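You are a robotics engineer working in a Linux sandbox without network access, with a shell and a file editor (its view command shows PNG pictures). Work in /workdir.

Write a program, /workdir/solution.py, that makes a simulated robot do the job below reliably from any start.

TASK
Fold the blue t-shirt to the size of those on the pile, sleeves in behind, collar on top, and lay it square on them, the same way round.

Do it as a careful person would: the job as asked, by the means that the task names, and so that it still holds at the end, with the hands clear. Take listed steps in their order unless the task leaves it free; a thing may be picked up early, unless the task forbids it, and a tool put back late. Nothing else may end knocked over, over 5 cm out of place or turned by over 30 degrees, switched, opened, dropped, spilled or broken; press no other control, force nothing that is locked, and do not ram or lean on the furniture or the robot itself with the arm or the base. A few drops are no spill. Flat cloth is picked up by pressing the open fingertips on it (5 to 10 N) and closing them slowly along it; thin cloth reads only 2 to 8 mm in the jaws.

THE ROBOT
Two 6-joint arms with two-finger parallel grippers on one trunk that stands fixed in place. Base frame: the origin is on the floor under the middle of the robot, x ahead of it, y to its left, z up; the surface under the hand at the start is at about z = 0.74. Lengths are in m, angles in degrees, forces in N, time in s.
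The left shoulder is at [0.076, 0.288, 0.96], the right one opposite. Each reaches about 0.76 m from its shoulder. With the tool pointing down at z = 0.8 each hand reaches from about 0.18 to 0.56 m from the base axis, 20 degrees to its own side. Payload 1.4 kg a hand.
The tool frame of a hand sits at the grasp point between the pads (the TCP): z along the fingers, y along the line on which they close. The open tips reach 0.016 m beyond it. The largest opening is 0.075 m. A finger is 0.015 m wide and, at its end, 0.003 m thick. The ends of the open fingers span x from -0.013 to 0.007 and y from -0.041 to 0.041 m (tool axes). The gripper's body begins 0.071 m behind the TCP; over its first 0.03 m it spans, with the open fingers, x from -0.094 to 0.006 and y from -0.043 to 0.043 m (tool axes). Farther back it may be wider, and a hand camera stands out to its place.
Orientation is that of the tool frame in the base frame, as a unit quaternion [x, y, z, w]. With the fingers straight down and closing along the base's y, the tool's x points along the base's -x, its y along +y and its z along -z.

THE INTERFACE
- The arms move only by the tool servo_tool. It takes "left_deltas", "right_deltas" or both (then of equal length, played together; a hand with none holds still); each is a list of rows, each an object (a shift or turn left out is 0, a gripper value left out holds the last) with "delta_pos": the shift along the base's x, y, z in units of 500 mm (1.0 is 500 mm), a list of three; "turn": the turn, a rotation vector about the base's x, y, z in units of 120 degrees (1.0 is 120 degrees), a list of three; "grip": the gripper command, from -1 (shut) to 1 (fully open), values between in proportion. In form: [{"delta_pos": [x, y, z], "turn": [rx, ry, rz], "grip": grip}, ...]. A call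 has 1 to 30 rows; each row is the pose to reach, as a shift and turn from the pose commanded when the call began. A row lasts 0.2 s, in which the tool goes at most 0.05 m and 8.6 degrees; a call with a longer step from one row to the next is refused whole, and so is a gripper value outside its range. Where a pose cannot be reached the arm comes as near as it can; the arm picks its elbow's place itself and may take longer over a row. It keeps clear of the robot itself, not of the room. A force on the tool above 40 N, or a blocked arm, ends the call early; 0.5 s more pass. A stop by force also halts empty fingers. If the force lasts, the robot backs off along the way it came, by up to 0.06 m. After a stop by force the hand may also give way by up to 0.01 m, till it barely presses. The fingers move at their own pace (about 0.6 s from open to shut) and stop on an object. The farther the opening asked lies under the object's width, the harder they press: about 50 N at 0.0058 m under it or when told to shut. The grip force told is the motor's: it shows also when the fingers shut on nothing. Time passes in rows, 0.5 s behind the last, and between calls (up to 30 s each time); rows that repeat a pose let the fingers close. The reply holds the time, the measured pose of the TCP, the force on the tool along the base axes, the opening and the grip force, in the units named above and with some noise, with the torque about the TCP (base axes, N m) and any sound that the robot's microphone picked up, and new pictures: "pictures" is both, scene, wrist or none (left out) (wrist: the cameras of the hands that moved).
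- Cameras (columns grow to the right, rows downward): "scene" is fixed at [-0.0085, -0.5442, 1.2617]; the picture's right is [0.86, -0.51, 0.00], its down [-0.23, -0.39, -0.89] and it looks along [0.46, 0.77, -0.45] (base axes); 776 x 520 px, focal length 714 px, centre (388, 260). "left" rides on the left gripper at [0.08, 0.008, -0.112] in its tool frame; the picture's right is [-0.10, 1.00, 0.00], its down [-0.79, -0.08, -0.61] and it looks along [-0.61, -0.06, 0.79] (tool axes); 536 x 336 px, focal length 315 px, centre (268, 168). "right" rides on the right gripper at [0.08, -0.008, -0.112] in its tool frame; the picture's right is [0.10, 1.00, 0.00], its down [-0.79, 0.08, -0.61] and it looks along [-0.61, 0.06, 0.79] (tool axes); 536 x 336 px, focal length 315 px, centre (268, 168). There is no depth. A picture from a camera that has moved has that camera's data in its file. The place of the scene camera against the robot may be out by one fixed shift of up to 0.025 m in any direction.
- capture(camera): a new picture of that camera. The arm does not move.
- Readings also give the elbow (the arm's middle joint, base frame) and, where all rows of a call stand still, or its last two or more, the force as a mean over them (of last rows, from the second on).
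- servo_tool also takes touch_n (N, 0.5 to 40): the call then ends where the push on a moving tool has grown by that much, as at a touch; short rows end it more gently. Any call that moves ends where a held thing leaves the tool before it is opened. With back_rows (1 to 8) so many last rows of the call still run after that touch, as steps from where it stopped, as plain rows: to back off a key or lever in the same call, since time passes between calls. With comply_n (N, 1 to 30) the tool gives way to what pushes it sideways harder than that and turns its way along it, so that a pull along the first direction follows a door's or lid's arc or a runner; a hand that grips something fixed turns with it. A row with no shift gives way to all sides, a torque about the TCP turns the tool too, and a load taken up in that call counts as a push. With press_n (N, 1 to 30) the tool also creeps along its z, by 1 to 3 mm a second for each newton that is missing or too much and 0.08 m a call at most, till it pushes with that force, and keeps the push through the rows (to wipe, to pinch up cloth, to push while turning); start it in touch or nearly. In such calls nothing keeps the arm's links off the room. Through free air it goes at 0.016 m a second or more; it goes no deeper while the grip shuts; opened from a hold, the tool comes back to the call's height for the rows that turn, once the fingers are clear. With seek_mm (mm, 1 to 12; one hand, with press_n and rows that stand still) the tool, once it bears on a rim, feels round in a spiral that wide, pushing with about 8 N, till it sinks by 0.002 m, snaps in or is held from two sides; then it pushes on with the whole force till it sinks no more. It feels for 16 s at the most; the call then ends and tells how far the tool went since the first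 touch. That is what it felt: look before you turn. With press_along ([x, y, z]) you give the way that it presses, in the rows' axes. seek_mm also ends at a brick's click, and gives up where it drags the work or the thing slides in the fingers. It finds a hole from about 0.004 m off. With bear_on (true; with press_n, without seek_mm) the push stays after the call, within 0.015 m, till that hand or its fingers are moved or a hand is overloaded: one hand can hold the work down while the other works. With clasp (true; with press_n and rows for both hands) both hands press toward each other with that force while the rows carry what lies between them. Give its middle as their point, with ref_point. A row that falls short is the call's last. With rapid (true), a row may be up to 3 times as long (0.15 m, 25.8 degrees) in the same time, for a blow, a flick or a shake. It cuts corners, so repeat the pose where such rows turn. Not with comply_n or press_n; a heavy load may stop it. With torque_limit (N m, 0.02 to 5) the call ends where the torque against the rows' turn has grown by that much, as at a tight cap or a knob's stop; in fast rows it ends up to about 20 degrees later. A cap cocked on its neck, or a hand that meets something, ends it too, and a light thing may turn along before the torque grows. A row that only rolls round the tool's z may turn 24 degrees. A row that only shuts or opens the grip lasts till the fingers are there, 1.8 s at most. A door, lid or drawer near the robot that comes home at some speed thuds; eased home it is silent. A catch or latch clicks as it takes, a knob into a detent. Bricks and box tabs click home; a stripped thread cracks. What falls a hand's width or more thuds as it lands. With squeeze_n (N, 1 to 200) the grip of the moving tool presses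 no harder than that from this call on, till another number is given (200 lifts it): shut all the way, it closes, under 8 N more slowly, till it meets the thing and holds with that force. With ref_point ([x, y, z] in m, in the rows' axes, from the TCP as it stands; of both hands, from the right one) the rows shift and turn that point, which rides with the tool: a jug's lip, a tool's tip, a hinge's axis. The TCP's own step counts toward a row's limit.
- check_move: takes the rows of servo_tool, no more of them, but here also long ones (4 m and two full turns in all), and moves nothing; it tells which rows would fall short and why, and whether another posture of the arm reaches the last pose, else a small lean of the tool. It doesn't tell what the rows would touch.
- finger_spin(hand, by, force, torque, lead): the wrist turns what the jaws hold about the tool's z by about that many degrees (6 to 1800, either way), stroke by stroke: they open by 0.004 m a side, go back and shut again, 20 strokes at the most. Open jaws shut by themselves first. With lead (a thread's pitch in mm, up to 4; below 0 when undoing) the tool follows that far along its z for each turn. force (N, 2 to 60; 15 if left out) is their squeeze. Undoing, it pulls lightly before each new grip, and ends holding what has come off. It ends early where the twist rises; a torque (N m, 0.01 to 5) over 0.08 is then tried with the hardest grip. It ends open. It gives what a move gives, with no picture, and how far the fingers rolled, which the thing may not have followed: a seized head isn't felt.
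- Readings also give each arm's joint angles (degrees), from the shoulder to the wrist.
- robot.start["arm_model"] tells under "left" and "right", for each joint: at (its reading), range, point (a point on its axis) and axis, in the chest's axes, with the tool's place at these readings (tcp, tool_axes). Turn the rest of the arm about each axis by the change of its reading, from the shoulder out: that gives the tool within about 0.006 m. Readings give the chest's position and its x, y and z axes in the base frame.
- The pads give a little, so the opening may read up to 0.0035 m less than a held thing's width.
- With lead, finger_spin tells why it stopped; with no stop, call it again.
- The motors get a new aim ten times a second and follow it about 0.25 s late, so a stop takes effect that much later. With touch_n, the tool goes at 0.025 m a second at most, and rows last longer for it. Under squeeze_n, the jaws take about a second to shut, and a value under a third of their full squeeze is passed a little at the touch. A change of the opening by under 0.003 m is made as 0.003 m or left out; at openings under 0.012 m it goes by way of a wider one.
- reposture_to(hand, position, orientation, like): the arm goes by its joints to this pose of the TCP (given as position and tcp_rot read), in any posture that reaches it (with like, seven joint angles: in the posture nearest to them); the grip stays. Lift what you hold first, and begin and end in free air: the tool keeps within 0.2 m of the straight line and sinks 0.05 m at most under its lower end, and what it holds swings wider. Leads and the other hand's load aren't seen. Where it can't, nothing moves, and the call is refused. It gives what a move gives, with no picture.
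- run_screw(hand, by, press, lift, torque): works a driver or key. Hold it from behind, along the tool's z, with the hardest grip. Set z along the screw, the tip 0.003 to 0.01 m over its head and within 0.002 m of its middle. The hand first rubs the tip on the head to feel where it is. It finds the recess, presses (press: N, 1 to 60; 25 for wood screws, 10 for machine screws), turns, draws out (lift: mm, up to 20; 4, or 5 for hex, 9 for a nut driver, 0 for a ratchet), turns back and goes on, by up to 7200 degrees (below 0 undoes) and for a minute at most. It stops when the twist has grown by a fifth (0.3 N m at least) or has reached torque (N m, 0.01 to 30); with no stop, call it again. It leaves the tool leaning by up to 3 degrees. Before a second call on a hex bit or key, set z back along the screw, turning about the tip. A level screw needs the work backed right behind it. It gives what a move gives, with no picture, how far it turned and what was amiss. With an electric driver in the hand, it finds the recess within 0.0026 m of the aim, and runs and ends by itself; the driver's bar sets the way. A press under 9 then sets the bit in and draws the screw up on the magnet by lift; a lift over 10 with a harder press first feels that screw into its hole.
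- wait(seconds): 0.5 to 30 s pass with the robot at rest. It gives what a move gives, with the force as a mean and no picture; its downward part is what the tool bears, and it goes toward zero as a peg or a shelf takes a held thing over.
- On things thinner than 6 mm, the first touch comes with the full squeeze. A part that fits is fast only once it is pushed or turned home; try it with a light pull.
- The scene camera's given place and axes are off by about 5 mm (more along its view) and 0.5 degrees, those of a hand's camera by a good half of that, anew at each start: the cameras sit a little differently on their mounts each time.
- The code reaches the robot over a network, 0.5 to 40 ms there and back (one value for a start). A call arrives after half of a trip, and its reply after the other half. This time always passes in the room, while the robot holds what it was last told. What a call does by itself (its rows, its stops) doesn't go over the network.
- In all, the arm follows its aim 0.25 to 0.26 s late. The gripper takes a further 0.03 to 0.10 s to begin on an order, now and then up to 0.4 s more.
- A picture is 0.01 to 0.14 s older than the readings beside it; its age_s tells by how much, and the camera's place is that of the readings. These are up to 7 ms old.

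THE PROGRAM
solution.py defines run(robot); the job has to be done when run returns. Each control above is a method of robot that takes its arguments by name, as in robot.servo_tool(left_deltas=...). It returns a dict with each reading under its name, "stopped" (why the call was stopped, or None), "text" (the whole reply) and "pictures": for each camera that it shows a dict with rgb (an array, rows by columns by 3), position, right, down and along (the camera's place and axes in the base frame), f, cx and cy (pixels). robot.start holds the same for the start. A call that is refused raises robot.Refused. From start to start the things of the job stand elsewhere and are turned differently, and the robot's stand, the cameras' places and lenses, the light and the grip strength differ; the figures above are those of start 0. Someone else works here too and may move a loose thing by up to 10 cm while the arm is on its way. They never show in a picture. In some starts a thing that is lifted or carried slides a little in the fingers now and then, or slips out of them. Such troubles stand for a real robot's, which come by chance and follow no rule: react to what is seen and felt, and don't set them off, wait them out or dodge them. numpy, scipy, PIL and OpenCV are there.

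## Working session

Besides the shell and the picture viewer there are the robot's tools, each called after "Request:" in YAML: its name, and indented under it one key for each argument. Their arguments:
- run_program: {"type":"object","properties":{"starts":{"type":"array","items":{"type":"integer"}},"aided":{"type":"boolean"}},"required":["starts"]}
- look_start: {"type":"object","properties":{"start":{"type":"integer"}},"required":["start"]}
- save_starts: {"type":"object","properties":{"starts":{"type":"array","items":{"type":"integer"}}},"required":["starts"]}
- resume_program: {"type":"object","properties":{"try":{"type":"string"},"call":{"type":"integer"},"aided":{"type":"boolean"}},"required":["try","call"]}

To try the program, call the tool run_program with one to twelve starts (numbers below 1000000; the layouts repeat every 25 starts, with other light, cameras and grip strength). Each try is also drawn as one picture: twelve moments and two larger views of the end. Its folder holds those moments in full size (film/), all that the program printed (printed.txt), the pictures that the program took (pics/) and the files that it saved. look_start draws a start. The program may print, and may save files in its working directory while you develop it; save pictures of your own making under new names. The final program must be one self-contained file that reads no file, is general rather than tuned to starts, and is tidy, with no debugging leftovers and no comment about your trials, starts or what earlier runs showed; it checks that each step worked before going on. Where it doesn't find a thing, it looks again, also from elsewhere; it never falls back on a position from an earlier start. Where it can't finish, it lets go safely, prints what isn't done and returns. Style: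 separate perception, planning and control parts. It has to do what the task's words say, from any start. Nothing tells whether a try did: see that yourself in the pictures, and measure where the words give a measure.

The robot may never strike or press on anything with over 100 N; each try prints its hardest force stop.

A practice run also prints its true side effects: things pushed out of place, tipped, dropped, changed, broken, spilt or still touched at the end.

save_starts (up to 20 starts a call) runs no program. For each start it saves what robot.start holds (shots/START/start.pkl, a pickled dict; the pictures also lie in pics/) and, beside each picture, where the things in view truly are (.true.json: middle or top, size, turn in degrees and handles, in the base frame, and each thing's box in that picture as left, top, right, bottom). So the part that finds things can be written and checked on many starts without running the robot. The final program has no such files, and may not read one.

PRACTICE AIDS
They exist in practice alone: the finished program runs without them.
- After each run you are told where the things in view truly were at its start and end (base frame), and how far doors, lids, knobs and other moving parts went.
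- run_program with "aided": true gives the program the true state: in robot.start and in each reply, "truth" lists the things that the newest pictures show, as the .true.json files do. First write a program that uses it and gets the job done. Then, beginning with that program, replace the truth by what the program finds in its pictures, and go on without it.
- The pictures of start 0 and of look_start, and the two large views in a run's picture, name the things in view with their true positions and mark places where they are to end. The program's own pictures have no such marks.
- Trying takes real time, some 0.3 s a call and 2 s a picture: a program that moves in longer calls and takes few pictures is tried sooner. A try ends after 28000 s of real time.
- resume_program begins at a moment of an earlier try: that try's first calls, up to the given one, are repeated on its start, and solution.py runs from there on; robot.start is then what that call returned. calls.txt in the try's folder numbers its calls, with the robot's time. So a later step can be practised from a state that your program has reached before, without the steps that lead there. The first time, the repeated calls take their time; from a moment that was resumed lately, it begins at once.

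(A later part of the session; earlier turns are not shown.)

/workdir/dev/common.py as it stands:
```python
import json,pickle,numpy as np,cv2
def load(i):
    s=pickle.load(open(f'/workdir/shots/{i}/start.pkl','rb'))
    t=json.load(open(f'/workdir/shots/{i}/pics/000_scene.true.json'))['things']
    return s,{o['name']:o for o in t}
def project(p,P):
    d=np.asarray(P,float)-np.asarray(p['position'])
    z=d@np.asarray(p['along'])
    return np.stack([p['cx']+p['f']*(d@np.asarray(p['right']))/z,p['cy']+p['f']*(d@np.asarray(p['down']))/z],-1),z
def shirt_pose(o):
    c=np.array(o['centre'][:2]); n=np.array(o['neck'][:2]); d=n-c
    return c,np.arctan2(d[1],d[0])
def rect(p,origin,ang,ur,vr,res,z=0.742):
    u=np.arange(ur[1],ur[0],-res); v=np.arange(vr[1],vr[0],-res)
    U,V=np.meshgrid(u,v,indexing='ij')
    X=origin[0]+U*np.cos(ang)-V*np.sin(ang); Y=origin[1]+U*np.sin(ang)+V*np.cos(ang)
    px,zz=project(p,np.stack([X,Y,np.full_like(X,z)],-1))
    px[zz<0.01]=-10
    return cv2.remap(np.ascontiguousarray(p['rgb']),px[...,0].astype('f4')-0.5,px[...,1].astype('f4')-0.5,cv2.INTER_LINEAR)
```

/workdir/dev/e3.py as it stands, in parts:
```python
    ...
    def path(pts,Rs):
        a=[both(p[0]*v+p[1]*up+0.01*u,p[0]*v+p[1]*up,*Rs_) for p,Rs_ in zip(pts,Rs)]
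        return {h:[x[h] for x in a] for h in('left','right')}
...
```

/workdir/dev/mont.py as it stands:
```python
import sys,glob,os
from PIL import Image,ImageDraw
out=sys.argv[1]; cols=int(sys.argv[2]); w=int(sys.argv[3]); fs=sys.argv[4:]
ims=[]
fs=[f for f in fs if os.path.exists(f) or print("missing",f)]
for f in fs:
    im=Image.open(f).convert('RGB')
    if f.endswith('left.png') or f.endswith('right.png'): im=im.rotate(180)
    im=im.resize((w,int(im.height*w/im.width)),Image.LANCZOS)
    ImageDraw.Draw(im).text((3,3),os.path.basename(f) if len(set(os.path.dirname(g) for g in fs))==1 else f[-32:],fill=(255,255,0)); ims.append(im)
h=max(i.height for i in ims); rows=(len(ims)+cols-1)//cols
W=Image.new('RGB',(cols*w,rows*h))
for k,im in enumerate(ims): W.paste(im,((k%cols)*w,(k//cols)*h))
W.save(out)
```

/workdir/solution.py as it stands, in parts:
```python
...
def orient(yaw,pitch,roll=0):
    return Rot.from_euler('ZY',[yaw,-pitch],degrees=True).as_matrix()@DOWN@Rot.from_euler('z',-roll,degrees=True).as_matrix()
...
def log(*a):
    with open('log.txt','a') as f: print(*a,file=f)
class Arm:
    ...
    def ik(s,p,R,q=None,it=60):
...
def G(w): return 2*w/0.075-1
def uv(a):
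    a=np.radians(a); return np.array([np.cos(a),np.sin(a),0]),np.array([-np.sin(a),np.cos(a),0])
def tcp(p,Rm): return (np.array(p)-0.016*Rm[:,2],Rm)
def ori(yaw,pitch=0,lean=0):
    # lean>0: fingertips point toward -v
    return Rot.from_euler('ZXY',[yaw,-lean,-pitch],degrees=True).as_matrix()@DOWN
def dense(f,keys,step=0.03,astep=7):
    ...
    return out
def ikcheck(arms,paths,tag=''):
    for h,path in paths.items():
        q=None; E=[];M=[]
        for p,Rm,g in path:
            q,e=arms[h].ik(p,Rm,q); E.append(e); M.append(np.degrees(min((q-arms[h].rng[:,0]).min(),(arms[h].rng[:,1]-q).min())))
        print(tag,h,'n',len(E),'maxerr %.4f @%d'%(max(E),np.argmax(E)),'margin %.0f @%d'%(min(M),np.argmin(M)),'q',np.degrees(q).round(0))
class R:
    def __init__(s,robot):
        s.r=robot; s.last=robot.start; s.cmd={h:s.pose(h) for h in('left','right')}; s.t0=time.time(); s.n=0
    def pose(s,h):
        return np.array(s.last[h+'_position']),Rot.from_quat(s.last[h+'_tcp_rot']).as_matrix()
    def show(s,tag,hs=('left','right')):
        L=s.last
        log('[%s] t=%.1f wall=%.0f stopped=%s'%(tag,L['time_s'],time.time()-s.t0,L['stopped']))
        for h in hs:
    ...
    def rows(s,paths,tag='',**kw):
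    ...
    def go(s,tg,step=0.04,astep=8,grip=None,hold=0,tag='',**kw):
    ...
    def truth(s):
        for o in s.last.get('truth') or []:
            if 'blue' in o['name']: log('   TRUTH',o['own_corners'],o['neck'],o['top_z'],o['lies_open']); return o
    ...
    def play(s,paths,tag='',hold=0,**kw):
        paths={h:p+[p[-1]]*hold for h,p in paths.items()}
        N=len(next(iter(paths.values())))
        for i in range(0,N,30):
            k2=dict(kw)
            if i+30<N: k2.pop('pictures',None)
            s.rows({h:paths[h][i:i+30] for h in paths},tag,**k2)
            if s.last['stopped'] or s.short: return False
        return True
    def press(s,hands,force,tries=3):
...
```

```bash
cd /workdir; for s in 3 28 53 78 103 128 153 178; do echo == $s; grep -v TRUTH runs/008_start$s/log.txt | awk '/^\[/{t=$1" "$2} /^VAR/{print} /^     [lr] /{if(t~/close|lift/) print t,$0} />>/{print}' | cut -c1-170; done; tail -22 runs/008_start28/log.txt | cut -c1-200
```

```text
== 3
VAR (0.045, 7, 35, 1, 0.183)
[close] t=14.8      l [0.629 0.247 0.745] err [13. -1. 25.] [-0.1 -2.9  0. ] F [-3.84, 0.15, 5.85] gap 0.0022 49.8
[close] t=14.8      r [0.3   0.108 0.76 ] err [ 4.  6. 22.] [ 1.5 -0.4 -0.1] F [-0.63, -1.64, 7.13] gap 0.0044 5.4
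[lift] t=16.3      l [0.614 0.248 0.807] err [-3. -0. -6.] [ 0.3  0.9 -0.1] F [-1.6, 0.4, -2.5] gap 0.0022 49.9
[lift] t=16.3      r [0.297 0.1   0.811] err [ 1. -1. -5.] [-0.2  0.6 -0.2] F [-1.6, -1.9, -1.8] gap 0.0031 49.7
== 28
VAR (0.06, 7, 35, 1, 0.183)
[close] t=9.4      l [0.631 0.249 0.745] err [14.  1. 22.] [ 0.4 -2.9  0.3] F [-3.48, 0.34, 5.11] gap 0.0025 49.8
[close] t=9.4      r [0.3   0.107 0.76 ] err [ 4.  5. 18.] [ 1.4 -0.7 -0.1] F [0.34, -0.55, 6.28] gap 0.0038 50.3
[lift] t=11.0      l [0.614 0.248 0.807] err [-2.  0. -6.] [ 0.2  0.8 -0.1] F [-2.7, 0.8, -3.1] gap 0.0025 50.3
[lift] t=11.0      r [0.297 0.101 0.811] err [ 1. -0. -5.] [ 0.1  0.1 -0. ] F [1.2, 2.3, -1.8] gap 0.0038 49.9
== 53
VAR (0.075, 7, 35, 1, 0.183)
[close] t=13.2      l [0.628 0.249 0.745] err [12.  1. 22.] [ 0.4 -2.9  0.3] F [-3.39, 0.39, 5.18] gap 0.0025 50.4
[close] t=13.2      r [0.3   0.108 0.76 ] err [ 4.  6. 19.] [ 1.7 -0.6 -0.1] F [0.49, -0.15, 6.23] gap 0.0067 8.0
[lift] t=14.7      l [0.614 0.248 0.807] err [-3.  0. -7.] [ 0.2  0.6 -0.1] F [-3.9, 0.6, -1.1] gap 0.0025 49.5
[lift] t=14.7      r [0.296 0.1   0.812] err [ 0. -2. -4.] [-0.1  0.4 -0.2] F [4.0, 5.3, -1.4] gap 0.0066 6.7
== 78
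VAR (0.045, 10, 35, 1, 0.183)
[close] t=15.4      l [0.638 0.248 0.744] err [22.  0. 35.] [ 0.7 -5.1  0.5] F [-3.59, 0.37, 8.03] gap 0.0021 50.4
[close] t=15.4      r [0.302 0.11  0.76 ] err [ 6.  8. 29.] [ 1.8 -0.8 -0.1] F [0.43, 0.04, 9.6] gap 0.0051 5.5
[lift] t=17.2      l [0.612 0.248 0.806] err [-4.  0. -7.] [ 0.4  0.7 -0.1] F [-1.3, -0.2, -1.3] gap 0.0021 49.8
[lift] t=17.2      r [0.296 0.1   0.81 ] err [-0. -2. -6.] [-0.4  0.5 -0.1] F [-0.3, -0.9, -1.6] gap 0.003 49.8
== 103
VAR (0.06, 10, 35, 8, 0.186)
[close] t=12.2      l [0.638 0.248 0.744] err [21.  0. 34.] [ 0.7 -4.7  0.4] F [-10.8, 1.5, 8.0] gap 0.0023 43.6
[close] t=12.2      r [0.3   0.109 0.76 ] err [ 4.  8. 28.] [ 2.  -0.7  0. ] F [0.1, 0.3, 8.5] gap 0.0046 46.0
[lift] t=13.9      l [0.614 0.248 0.807] err [-3.  1. -6.] [0.6 0.8 0. ] F [-3.0, 0.0, -1.8] gap 0.0023 43.9
[lift] t=13.9      r [0.295 0.101 0.81 ] err [-1. -0. -6.] [ 0.1  0.4 -0. ] F [5.1, 5.6, -0.9] gap 0.0046 45.8
== 128
VAR (0.045, 7, 35, 8, 0.18)
[close] t=12.8      l [0.631 0.247 0.745] err [15. -1. 22.] [ 0.1 -3.6  0.3] F [-1.2, -0.1, 4.3] gap 0.0022 49.8
[close] t=12.8      r [0.3   0.108 0.76 ] err [ 4.  7. 21.] [ 1.5 -0.5 -0.1] F [0.3, -1.4, 7.3] gap 0.0031 50.0
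[lift] t=14.4      l [0.613 0.249 0.806] err [-4.  1. -8.] [0.3 0.8 0. ] F [-5.7, -0.4, -1.2] gap 0.0022 50.1
[lift] t=14.4      r [0.296 0.102 0.811] err [ 0. -0. -5.] [-0.1  0.4 -0. ] F [-2.6, -5.6, -1.4] gap 0.0031 50.1
== 153
VAR (0.06, 7, 45, 1, 0.183)
[close] t=14.5      l [0.627 0.246 0.741] err [13. -1. 21.] [ 0.  -3.2  0.3] F [-3.41, 0.28, 5.18] gap 0.0022 49.8
[close] t=14.5      r [0.3   0.108 0.76 ] err [ 4.  7. 22.] [ 1.8 -0.7 -0.2] F [1.45, 1.5, 6.9] gap 0.0048 15.0
[lift] t=16.1      l [0.611 0.247 0.806] err [-4.  0. -6.] [0.3 0.6 0.1] F [-0.6, 0.7, -2.1] gap 0.0024 50.0
[lift] t=16.1      r [0.296 0.1   0.81 ] err [ 0. -1. -6.] [-0.1  0.4 -0.2] F [-1.6, -1.8, -1.9] gap 0.0048 14.4
== 178
VAR (0.06, 10, 45, 8, 0.186)
[close] t=23.4      l [0.641 0.246 0.741] err [27. -1. 38.] [ 0.4 -6.7  0.7] F [1.4, 0.5, 0.0] gap 0.0072 1.0
[close] t=23.4      r [0.306 0.111 0.762] err [10.  9. 32.] [ 2.5 -1.4 -0.3] F [-0.5, 0.4, 0.1] gap 0.0072 3.4
     >> stopped in row 7 (right hand): the held thing left the tool; the commanded pose is now the measured one
[lift] t=24.7      l [0.61  0.247 0.801] err [ -5.  -0. -10.] [ 0.2  1.2 -0.5] F [-0.7, -0.1, -2.0] gap 0.0032 44.6
[lift] t=24.7      r [0.295 0.099 0.807] err [-1. -3. -9.] [-0.4  0.3 -0.3] F [-3.3, -6.5, -0.9] gap 0.0046 49.9
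[hang] t=15.3 wall=95 stopped=None
     l [0.386 0.255 1.132] err [-4. -2. -5.] [ 0.5  1.3 -0.9] F [-0.47, -1.33, -2.72] gap 0.0025 49.8
     r [ 0.277 -0.087  1.132] err [ 1.  4. -4.] [ 1.2  0.6 -0.4] F [0.81, -0.83, -2.96] gap 0.0038 49.7
   TRUTH [[0.272, -0.115, 1.053], [0.28, -0.131, 0.909], [0.406, 0.174, 0.809], [0.372, 0.224, 1.003]] [0.404, 0.272, 1.049] 1.149 0.15
[flap] t=18.2 wall=120 stopped=None
     l [0.538 0.205 0.944] err [-4. -2. -1.] [-0.6  0.1 -0.7] F [-3.6, 1.2, -1.4] gap 0.0025 50.2
     r [ 0.43  -0.137  0.947] err [1. 2. 2.] [ 0.7 -1.  -0. ] F [-6.5, -2.2, -2.8] gap 0.0038 49.9
   TRUTH [[0.408, -0.161, 0.871], [0.419, -0.179, 0.742], [0.404, 0.166, 0.742], [0.511, 0.174, 0.807]] [0.557, 0.223, 0.848] 0.952 0.25
[down] t=21.2 wall=144 stopped=None
     l [0.373 0.257 0.774] err [ 3. -4.  3.] [-0.4 -0.4 -0.4] F [-0.9, -0.8, 1.2] gap 0.0025 49.9
     r [ 0.262 -0.077  0.776] err [5. 5. 3.] [ 1.1 -0.3 -0.4] F [0.7, -0.1, 1.4] gap 0.0038 50.2
   TRUTH [[0.296, -0.129, 0.742], [0.419, -0.18, 0.742], [0.402, 0.168, 0.741], [0.467, 0.184, 0.748]] [0.469, 0.249, 0.742] 0.784 0.55
[open] t=22.1 wall=152 stopped=None
     l [0.373 0.258 0.773] err [ 3. -3.  2.] [-0.3 -0.2 -0.2] F [0.68, -0.72, 0.56] gap 0.0205 0.1
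     r [ 0.261 -0.079  0.774] err [4. 3. 1.] [ 1.  -0.3 -0.2] F [0.83, 0.78, 0.51] gap 0.0196 0.1
[away] t=23.8 wall=159 stopped=None
     l [0.344 0.26  0.918] err [-1. -1. -4.] [ 0.   0.5 -0.1] F [-0.4, 2.0, -3.9] gap 0.0205 0.1
     r [ 0.231 -0.084  0.92 ] err [-2. -2. -3.] [-0.1  0.7  0.3] F [0.7, -2.1, -2.6] gap 0.0196 0.1
[] t=27.1 wall=165 stopped=None
     l [0.249 0.221 0.998] err [-1.  1. -2.] [ 0.3 -0.2  0.3] F [-0.5, 0.3, -1.2] gap 0.0751 0.0
     r [ 0.25  -0.12   0.997] err [ 0.  0. -3.] [-0.5 -0.1  0.4] F [0.3, 0.4, -0.1] gap 0.0751 0.1
   TRUTH [[0.296, -0.127, 0.742], [0.419, -0.18, 0.742], [0.402, 0.168, 0.741], [0.467, 0.184, 0.748]] [0.47, 0.249, 0.742] 0.771 0.58
```

```bash
cd /workdir; rm v/a.png; L=""; for s in 3 28 53 78 103 128 153 178; do L="$L $(ls runs/008_start$s/pics/*_scene.png | tail -1) $(ls runs/008_start$s/pics/*_right.png | tail -1)"; done; python3 dev/mont.py v/a.png 4 420 $L; ls runs/008_start28/pics | grep png | tr '\n' ' '
```

```text
000_left.png 000_right.png 000_scene.png 006_left.png 006_right.png 007_left.png 007_right.png 009_left.png 009_right.png 009_scene.png 010_left.png 010_right.png 010_scene.png 011_left.png 011_right.png 011_scene.png 014_left.png 014_right.png 014_scene.png 
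```

View /workdir/v/a.png

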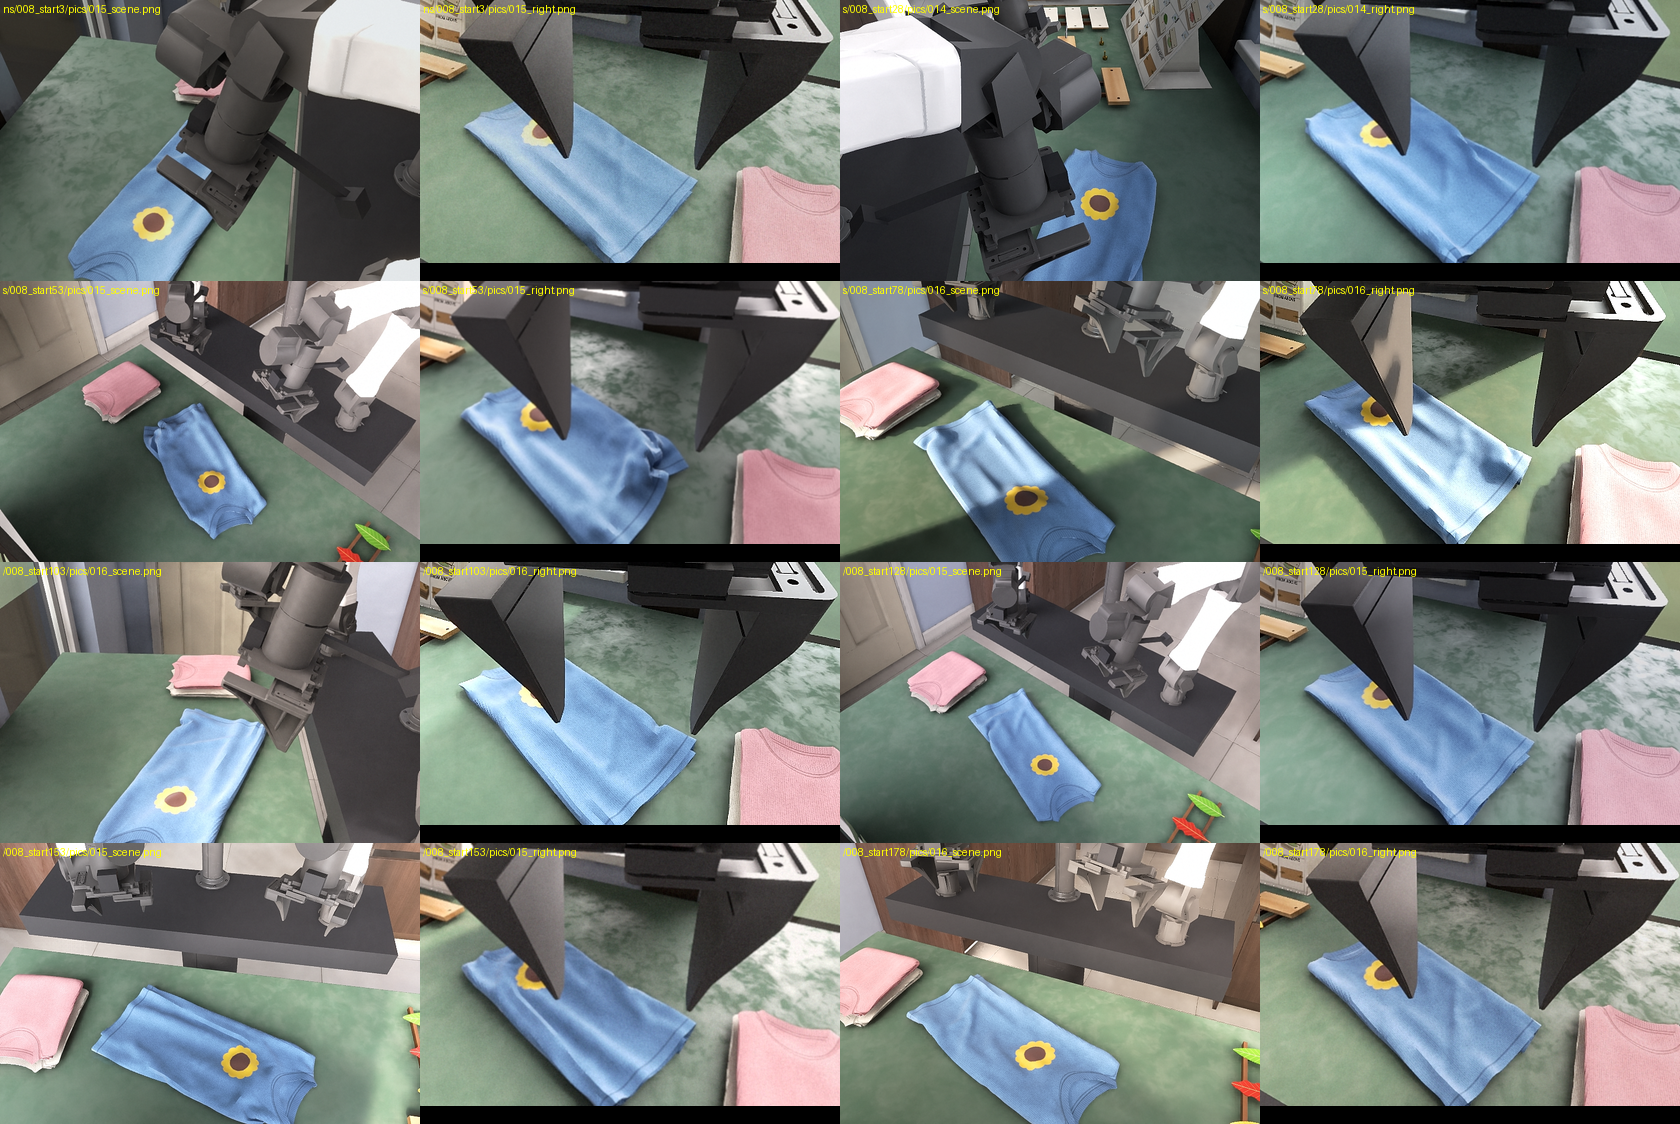

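```bash
cd /workdir; cat >> dev/common.py <<'EOF'
def loadpic(path):
    p=json.load(open(path[:-4]+'.json')); p['rgb']=cv2.imread(path)[...,::-1].copy(); return p
def grid(im,ur,vr,res,step=0.05):
    im=im.copy(); ov=im.copy()
    for u in np.arange(np.ceil(ur[0]/step)*step,ur[1],step): cv2.line(ov,(0,int((ur[1]-u)/res)),(5000,int((ur[1]-u)/res)),(255,255,255),1)
    for v in np.arange(np.ceil(vr[0]/step)*step,vr[1],step): cv2.line(ov,(int((vr[1]-v)/res),0),(int((vr[1]-v)/res),5000),(255,255,255),1)
    return cv2.addWeighted(im,0.7,ov,0.3,0)
def tile(ims,cols):
    ims=list(ims)+[ims[0]*0]*(-len(ims)%cols)
    return np.vstack([np.hstack(ims[k:k+cols]) for k in range(0,len(ims),cols)])
EOF
cat > dev/r3.py <<'EOF'
from common import *
import glob
ims=[]
for s in (3,53,78,103,128,153,178):
    f=sorted(glob.glob(f'/workdir/runs/008_start{s}/pics/*_scene.png'))[-1]
    ur,vr=(-0.28,0.28),(-0.14,0.14)
    ims.append(grid(rect(loadpic(f),(0.40,0.06),np.radians(72),ur,vr,0.0012,0.75),ur,vr,0.0012))
cv2.imwrite('/workdir/v/r1.png',tile(ims,7)[...,::-1])
EOF
cd dev; python3 r3.py; cd ..; rm v/a.png; python3 dev/mont.py v/b.png 3 544 $(ls runs/008_start128/pics/*_scene.png | tail -4 | head -3) $(ls runs/008_start178/pics/*_scene.png | tail -4 | head -3); python3 -c "
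from PIL import Image
a=Image.open('/workdir/v/r1.png');b=Image.open('/workdir/v/b.png')
W=Image.new('RGB',(max(a.width,b.width),a.height+b.height));W.paste(a,(0,0));W.paste(b,(0,a.height));W.save('/workdir/v/a.png')"
```

```text
(no output)
```

View /workdir/v/a.png

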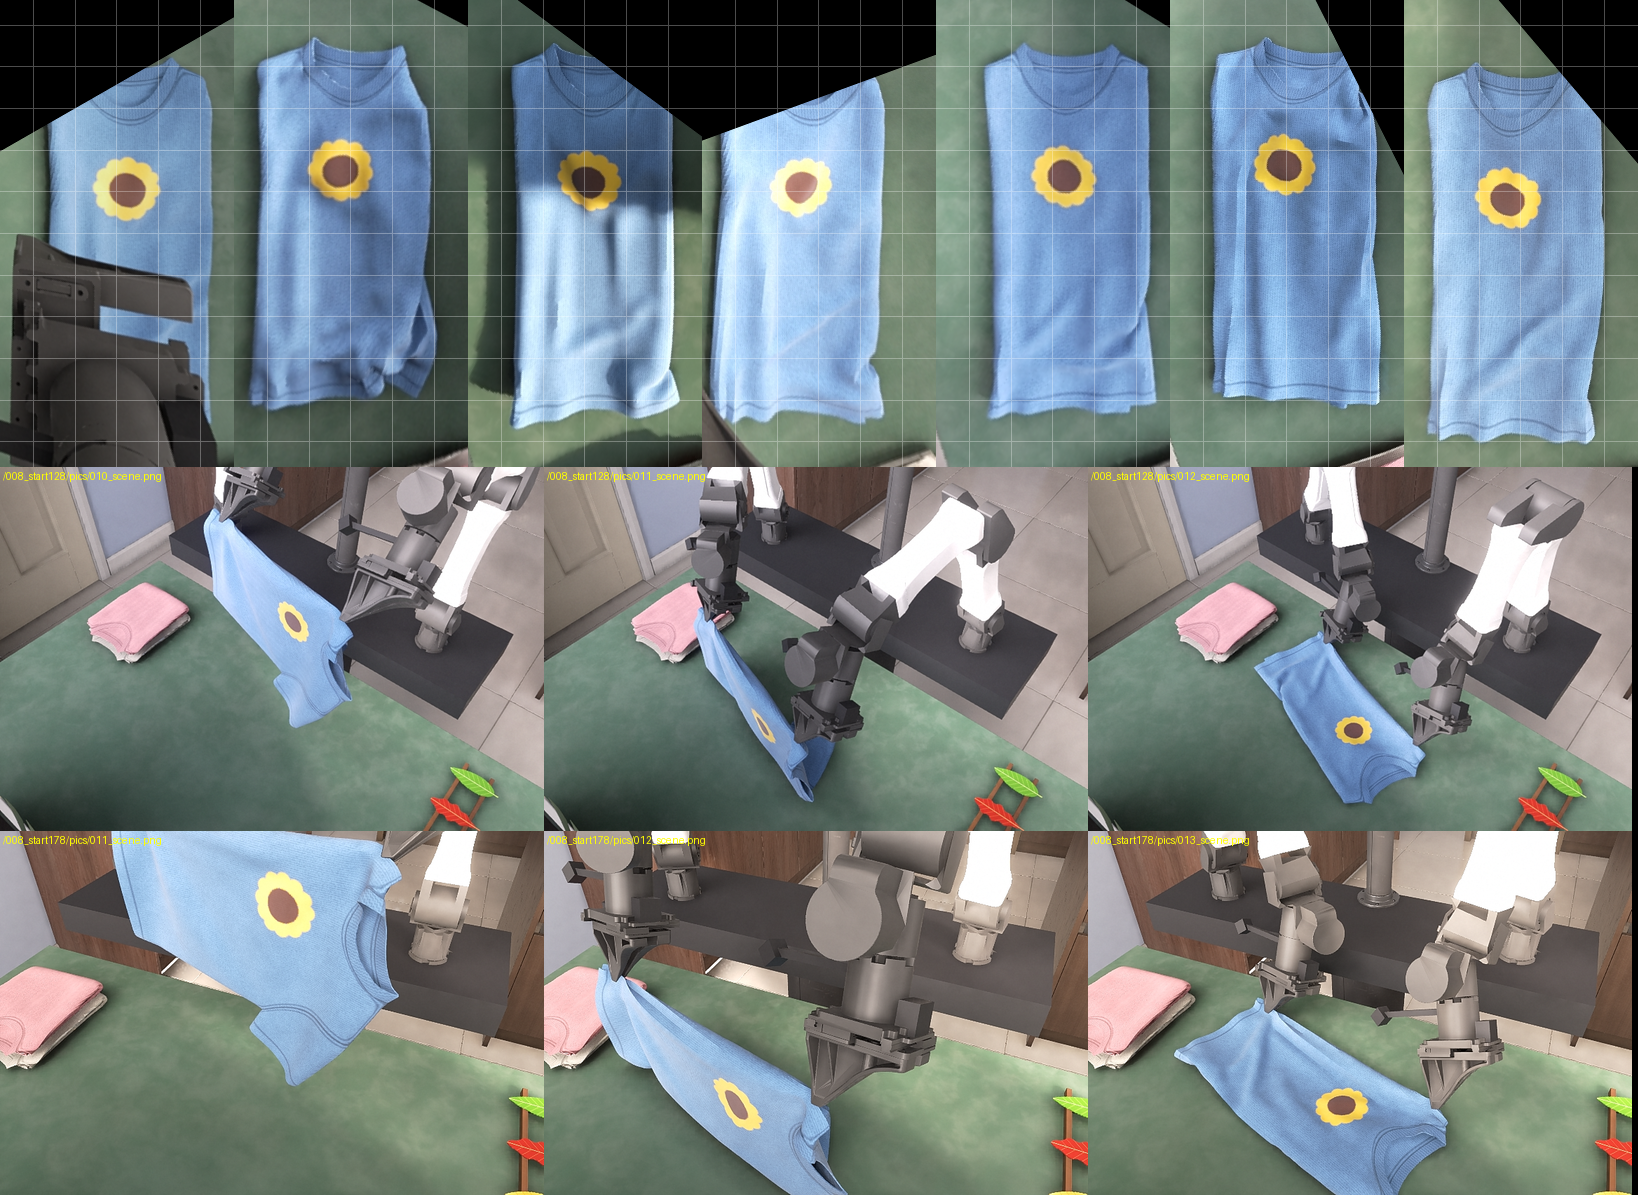

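```bash
cd /workdir; cat > dev/e4.py <<'EOF'
def ridge(k):
    x,y,yaw,h,pl,pr,lean,half=k
    u,v=uv(yaw); C=np.array([x,y,0.74+h])
    return {'left':tcp(C+half*u,ori(yaw,pl,lean)),'right':tcp(C-half*u,ori(yaw,pr,lean))}
def plan(C,yaw,pl,pr,hf,A,F):
    x,y=C[:2]; u,v=uv(A)
    K=lambda d,*rest:[*(F-d*v)[:2],A,*rest,hf]
    k0=[x,y,yaw,0.06,pl,pr,0,0.18]
    k1=[0.41,0.12,min(55,A),0.2,pl,15,15,hf]
    k2=K(0.02,0.355,20,25,35)
    k2b=K(0.02,0.335,20,25,33)
    k3=K(0.175,0.19,20,10,20)
    k4=K(0.085,0.1,pl*0.7,pr,20)
    k5=K(-0.005,0.018,pl*0.7,pr,22)
    return k0,k1,k2,k2b,k3,k4,k5
def one(k):
    x,y,h,yaw,pitch,lean=k
    return {'right':tcp((x,y,0.74+h),ori(yaw,pitch,lean))}
def cross(k):
    x,y,yaw,h,pl,pr,lean,half=k
    u,v=uv(yaw); C=np.array([x,y,0.74+h])
    return {'left':tcp(C+half*v,ori(yaw-90,pl,-lean)),'right':tcp(C-half*v,ori(yaw+90,pr,lean))}
def plan1(M,A,P):
    return [[*M[:2],0.06,A-90,0,0],[*M[:2],0.22,A-90,10,0],[M[0],M[1]-0.08,0.30,A-90-25,20,-15],[P[0]+0.11,P[1],0.30,-90,0,-30],[P[0]+0.11,P[1],0.27,-90,0,-28],[P[0]-0.105,P[1],0.07,-90,0,-20]]
def plan2(M,A,half):
    B=15; u,v=uv(B); E=np.array([0.50,0.0,0])
    return [[*M[:2],A,0.06,40,30,0,half],[*M[:2],A,0.2,40,30,15,half+0.002],[*E[:2],B,0.245,35,35,25,half+0.002],[*E[:2],B,0.225,35,35,25,half+0.002],[*(E-0.215*u)[:2],B,0.025,35,30,20,half+0.002]]
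def pinch(r,hands,opening,force):
    r.press(hands,force)
    n=8
    r.rows({h:[(r.cmd[h][0]+up*0.0003*(i%2),r.cmd[h][1],G(opening*(1-(i+1)/n))) for i in range(n)] for h in hands},'close',pictures='wrist')
VAR={53:(1,0.075,8),78:(1,0.06,8),128:(1,0.045,8),153:(1,0.075,12),178:(2,0.06,8),3:(2,0.075,8),203:(2,0.045,8),228:(2,0.06,11)}
def run(robot):
    st=int(os.getcwd().split('start')[-1].split('_')[0])
    mode,op2,f2=VAR[st]; log('VAR',VAR[st])
    opening,force,pl,hf=0.045,7,35,0.181
    A,F=(72,np.array([0.325,0.09,0])) if mode==1 else (45,np.array([0.38,0.13,0]))
    r=R(robot)
    o=r.truth()
    c=np.array(o['own_corners'])
    mid=(c[0]+c[1])/2; u=np.array(o['neck'])-mid; mid[2]=0.74
    yaw=np.degrees(np.arctan2(u[1],u[0])); u,v=uv(yaw)
    w=0.088; pr=5
    C=mid+0.205*u+w*v
    at=lambda h:ridge([C[0],C[1],yaw,h,pl,pr,0,0.18])
    r.go({'left':at(0.15)['left']},grip=G(opening),tag='above')
    r.go(at(0.03),grip=G(opening),hold=1,tag='above')
    r.go(at(-0.014),step=0.015,hold=3,tag='press')
    pinch(r,HS,opening,force)
    r.go(at(0.06),step=0.02,grip=-1,tag='lift')
    k0,k1,k2,k2b,k3,k4,k5=plan(C,yaw,pl,pr,hf,A,F)
    if not r.play(dense(ridge,[k0,k1,k2]),hold=4,tag='hang'): return
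    if not r.play(dense(ridge,[k2,k2b,k3,k4,k5],0.025),hold=1,tag='down'): return
    r.rows({h:[(*r.cmd[h],G(0.02))] for h in HS},'open')
    u,v=uv(A)
    k6=list(k5); k6[0]+=0.025*v[0];k6[1]+=0.025*v[1];k6[3]+=0.05; k7=list(k6); k7[3]+=0.1
    r.play(dense(ridge,[k5,k6,k7]),tag='away')
    r.go({'left':((0.25,0.25,1.0),orient(-20,10)),'right':((0.25,-0.15,1.0),orient(20,10))},grip=G(op2),hold=1,pictures='both'); o=r.truth()
    M=np.array(o['neck'])-(0.434-0.218)*u; M-=v*((M-F)@v+0.088); log('M',M)
    if mode==1:
        P=np.array([0.377,-0.335]); k=plan1(M,A,P)
        at=lambda h:one([*k[0][:2],h,*k[0][3:]])
        r.go(at(0.04),hold=1,tag='above'); r.go(at(-0.008),step=0.015,hold=3,tag='press')
        pinch(r,['right'],op2,f2)
        r.go(at(0.06),step=0.02,grip=-1,tag='lift',pictures='both')
        r.play(dense(one,k[:2],0.02),tag='lift',pictures='both')
        if not r.play(dense(one,k[1:4],0.025),hold=3,tag='carry',pictures='both'): return
        r.truth()
        if not r.play(dense(one,k[3:],0.02),hold=1,tag='down',pictures='both'): return
        r.rows({'right':[(*r.cmd['right'],G(0.03))]},'open')
        k6=list(k[-1]);k6[0]-=0.03;k6[2]+=0.06
        r.play(dense(one,[k[-1],k6]),tag='away')
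        r.go({'right':((0.2,-0.335,1.02),orient(0,10))},grip=1,hold=1,pictures='both'); r.truth()
    else:
        k=plan2(M,A,0.062)
        at=lambda h:cross([*k[0][:3],h,*k[0][4:]])
        r.go(at(0.12),tag='above');r.go(at(0.04),hold=1,tag='above'); r.go(at(-0.008),step=0.015,hold=3,tag='press')
        pinch(r,HS,op2,f2)
        r.go(at(0.06),step=0.02,grip=-1,tag='lift',pictures='both')
        if not r.play(dense(cross,k[:3],0.025),hold=3,tag='carry',pictures='both'): return
        r.truth()
        if not r.play(dense(cross,k[2:],0.02),hold=1,tag='down',pictures='both'): return
        r.rows({h:[(*r.cmd[h],G(0.03))] for h in HS},'open')
        k6=list(k[-1]);k6[0]-=0.02;k6[3]+=0.08;k6[7]+=0.04
        r.play(dense(cross,[k[-1],k6]),tag='away')
        r.go({'left':((0.25,0.2,1.0),orient(-30,10)),'right':((0.25,-0.15,1.0),orient(30,10))},grip=1,hold=1,pictures='both'); r.truth()
if __name__=='__main__':
    s0=pickle.load(open('/workdir/shots/3/start.pkl','rb')); arms={h:Arm(s0['arm_model'][h]) for h in HS}
    u,v=uv(24.6); C=np.array([0.302,0.008,0])+0.215*u+0.088*v
    for A,F in((72,np.array([0.325,0.09,0])),(45,np.array([0.38,0.13,0]))):
        k=plan(C,24.6,35,5,0.183,A,F)
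        ikcheck(arms,dense(ridge,k[:3])); ikcheck(arms,dense(ridge,k[2:]))
        M=F-0.088*uv(A)[1]
        if A>60: ikcheck(arms,dense(one,plan1(M,A,[0.377,-0.335])),'one')
        else: ikcheck(arms,dense(cross,plan2(M,A,0.062)),'two')
EOF
cat dev/lib0.py dev/e4.py > solution.py; python3 solution.py
```

```text
 left n 14 maxerr 0.0000 @6 margin 28 @13 q [  7. -15.  97.  60. 104.  81.]
 right n 14 maxerr 0.0000 @0 margin 26 @13 q [ 61. -13.  96.  62. 115. -27.]
 left n 19 maxerr 0.0000 @8 margin 26 @18 q [ 11.  15. 149.  -9. 112.  83.]
 right n 19 maxerr 0.0000 @0 margin 29 @0 q [ 61.  25. 130.  16. 110. -14.]
one right n 33 maxerr 0.0879 @6 margin 0 @1 q [-28. -14. 159.  18.  81.  64.]
 left n 12 maxerr 0.0000 @11 margin 29 @11 q [-1. 16. 67. 59. 81. 53.]
 right n 12 maxerr 0.0217 @11 margin 0 @11 q [ 73.  20.  57.  88. 131.  16.]
 left n 19 maxerr 0.0033 @8 margin 12 @8 q [  2.  33. 119.  -5.  94.  51.]
 right n 19 maxerr 0.0000 @1 margin 2 @0 q [ 67.  44.  95.  45. 112.  22.]
two left n 21 maxerr 0.0001 @0 margin 31 @20 q [ 60.  20. 144. -24.  97. -24.]
two right n 21 maxerr 0.0488 @4 margin 0 @2 q [ 30.  12. 152. -11.  66. -75.]
```

```bash
cd /workdir; python3 - <<'EOF'
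s=open('dev/lib0.py').read()
s=s.replace('class R:','''def joints(h,p,Rm):
    base=np.array([0.06,0.3 if h=='left' else -0.3,0.96])
    W=p-0.0435*Rm[:,0]-0.1667*Rm[:,2]-base
    az=np.arctan2(W[1],W[0]); e=np.array([np.cos(az),np.sin(az),0]); n=np.array([-e[1],e[0],0])
    z=Rm[:,2]; phi=np.arctan2(z@e,z[2])%(2*np.pi); d=np.sin(phi)*e+np.cos(phi)*up
    J=W-0.0738*d; r,zz=J@e-0.02,J[2]; D=np.hypot(r,zz); L1,L2=0.264,0.2523
    c=(D*D-L1*L1-L2*L2)/(2*L1*L2); b=np.arccos(np.clip(c,-1,1))
    q2=np.arctan2(r,zz)-np.arctan2(L2*np.sin(b),L1+L2*np.cos(b)); q3=b+np.radians(13.77)
    a5=np.cross(d,n); q6=np.arctan2(np.cross(a5,-Rm[:,0])@z,a5@-Rm[:,0])
    return np.degrees([az,q2,q3,phi-q2-q3,np.pi/2+np.arcsin(z@n),q6]),D,n
def easy(h,p,Rm):
    q,D,n=joints(h,p,Rm)
    return D<0.503 and q[3]<83 and q[2]<170
def ease(paths):
    out={}
    for h,path in paths.items():
        need=[];ns=[]
        for p,Rm,g in path:
            n=joints(h,p,Rm)[2]; tip=p+0.016*Rm[:,2]
            for t in range(0,61):
                R2=Rot.from_rotvec(-n*np.radians(t)).as_matrix()@Rm
                if easy(h,tip-0.016*R2[:,2],R2): break
            need.append(t); ns.append(n)
        need=np.array(need,float); i=np.arange(len(need))
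        need=(need[None,:]-3*np.abs(i[:,None]-i[None,:])).max(1)
        o=[]
        for (p,Rm,g),t,n in zip(path,need,ns):
            R2=Rot.from_rotvec(-n*np.radians(t)).as_matrix()@Rm
            o.append((p+0.016*(Rm[:,2]-R2[:,2]),R2,g))
        out[h]=o
        if need.max()>0: log('ease',h,need.astype(int))
    return out
class R:''')
s=s.replace("""        paths={h:p+[p[-1]]*hold for h,p in paths.items()}
""","""        paths=s.fill(ease(paths))
        paths={h:p+[p[-1]]*hold for h,p in paths.items()}
""")
s+='''    def fill(s,paths):
        out={h:[] for h in paths}; cur={h:s.cmd[h] for h in paths}
        for k in range(len(next(iter(paths.values())))):
            n=max(int(np.ceil(max(np.linalg.norm(paths[h][k][0]-cur[h][0])/0.048,np.degrees(Rot.from_matrix(paths[h][k][1]@cur[h][1].T).magnitude())/8.4,1))) for h in paths)
            for h in paths:
                p,Rm,g=paths[h][k]; p0,R0=cur[h]; rv=Rot.from_matrix(Rm@R0.T).as_rotvec()
                for i in range(1,n+1): out[h].append((p0+(p-p0)*i/n,Rot.from_rotvec(rv*i/n).as_matrix()@R0,g))
                cur[h]=(p,Rm)
        return out
'''
s=s.replace("""def ikcheck(arms,paths,tag=''):
""","""def ikcheck(arms,paths,tag=''):
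    paths=ease(paths)
""")
s=s.replace("q,e=arms[h].ik(p,Rm,q);","q,e=arms[h].ik(p,Rm,q if q is not None else np.radians(joints(h,p,Rm)[0]*[-1 if h=='left' else 1,1,1,1,1,1]*[1,1,1,1,1,0]));")
s=s.replace("'q',np.degrees(q).round(0))","'q',np.degrees(q).round(0),joints(h,p,Rm)[0].round(0))")
open('dev/lib0.py','w').write(s)
EOF
cat dev/lib0.py dev/e4.py > solution.py; rm -f log.txt; python3 solution.py; cat log.txt; rm log.txt
```

```text
 left n 14 maxerr 0.0000 @6 margin 28 @13 q [  7. -15.  97.  60. 104.  81.] [ -7. -15.  97.  60. 104. -81.]
 right n 14 maxerr 0.0000 @0 margin 26 @13 q [ 61. -13.  96.  62. 115. -27.] [ 61. -13.  96.  62.  65. -27.]
 left n 19 maxerr 0.0000 @8 margin 26 @18 q [ 11.  15. 149.  -9. 112.  83.] [-11.  15. 149.  -9. 112. -83.]
 right n 19 maxerr 0.0000 @8 margin 29 @0 q [ 61.  25. 130.  16. 110. -14.] [ 61.  25. 130.  16.  70. -14.]
one right n 33 maxerr 0.0001 @3 margin 6 @10 q [-28. -14. 159.  18.  81.  64.] [-28. -14. 159.  18.  99.  64.]
 left n 12 maxerr 0.0000 @11 margin 29 @11 q [-1. 16. 67. 59. 81. 53.] [  1.  16.  67.  58.  81. -54.]
 right n 12 maxerr 0.0000 @8 margin 6 @11 q [ 73.  13.  68.  82. 131.  16.] [73. 13. 68. 82. 49. 16.]
 left n 19 maxerr 0.0001 @6 margin 29 @6 q [  2.  33. 119.  -5.  94.  51.] [ -2.  33. 119.  -5.  94. -51.]
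 right n 19 maxerr 0.0000 @0 margin 5 @0 q [ 67.  44.  95.  45. 112.  22.] [67. 44. 95. 45. 68. 22.]
two left n 21 maxerr 0.0000 @9 margin 31 @20 q [ 60.  20. 144. -24.  97. -24.] [-60.  20. 145. -24.  97.  24.]
two right n 21 maxerr 0.0001 @0 margin 11 @4 q [ 30.  12. 152. -11.  66. -75.] [ 29.  12. 152. -11. 114. -75.]
ease right [ 3  4  6  7  9 11  8  5  3  1  0  0  0  0  0  0  0  0  0  0  0  0  0  0  0  0  0  0  0  0  0  0  0]
ease right [0 0 0 0 0 0 0 0 0 1 4 7]
ease left [0 0 0 0 0 0 0 2 5 2 0 0 0 0 0 0 0 0 0]
ease right [2 0 0 0 0 0 0 0 0 0 0 0 0 0 0 0 0 0 0]
ease right [8 7 6 6 6 3 0 0 0 0 0 0 0 0 0 0 0 0 0 0 0]
```

```bash
cd /workdir; sed -i 's/\[0.325,0.09,0\]/[0.295,0.06,0]/g; s/\[0.38,0.13,0\]/[0.335,0.085,0]/g' dev/e4.py; cat dev/lib0.py dev/e4.py > solution.py; rm -f log.txt; python3 solution.py | cut -c1-70; cat log.txt; rm log.txt
```

```text
 left n 15 maxerr 0.0000 @6 margin 24 @14 q [ 16. -19. 100.  64. 109. 
 right n 15 maxerr 0.0000 @0 margin 22 @14 q [ 64. -21. 101.  66. 117.
 left n 19 maxerr 0.0000 @8 margin 22 @18 q [ 20.  12. 153.  -6. 115. 
 right n 19 maxerr 0.0000 @1 margin 25 @0 q [ 64.  19. 140.  13. 111. 
one right n 33 maxerr 0.0001 @3 margin 5 @5 q [-28. -14. 159.  18.  81
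 left n 12 maxerr 0.0000 @5 margin 32 @11 q [ 7.  5. 79. 56. 86. 59.] 
 right n 12 maxerr 0.0000 @11 margin 6 @11 q [ 78.  -2.  83.  82. 132.
 left n 19 maxerr 0.0002 @8 margin 29 @8 q [ 10.  28. 129.  -8.  98.  
 right n 19 maxerr 0.0000 @0 margin 5 @0 q [ 71.  35. 112.  38. 112.  
two left n 21 maxerr 0.0000 @9 margin 31 @20 q [ 60.  20. 144. -24.  9
two right n 21 maxerr 0.0000 @1 margin 9 @4 q [ 30.  12. 152. -11.  66
ease right [0 0 0 0 2 4 2 0 0 0 0 0 0 0 0 0 0 0 0 0 0 0 0 0 0 0 0 0 0 0 0 0 0]
ease right [ 0  0  0  0  0  0  0  0  2  5  8 11]
ease right [5 2 0 0 0 0 0 0 0 0 0 0 0 0 0 0 0 0 0]
```

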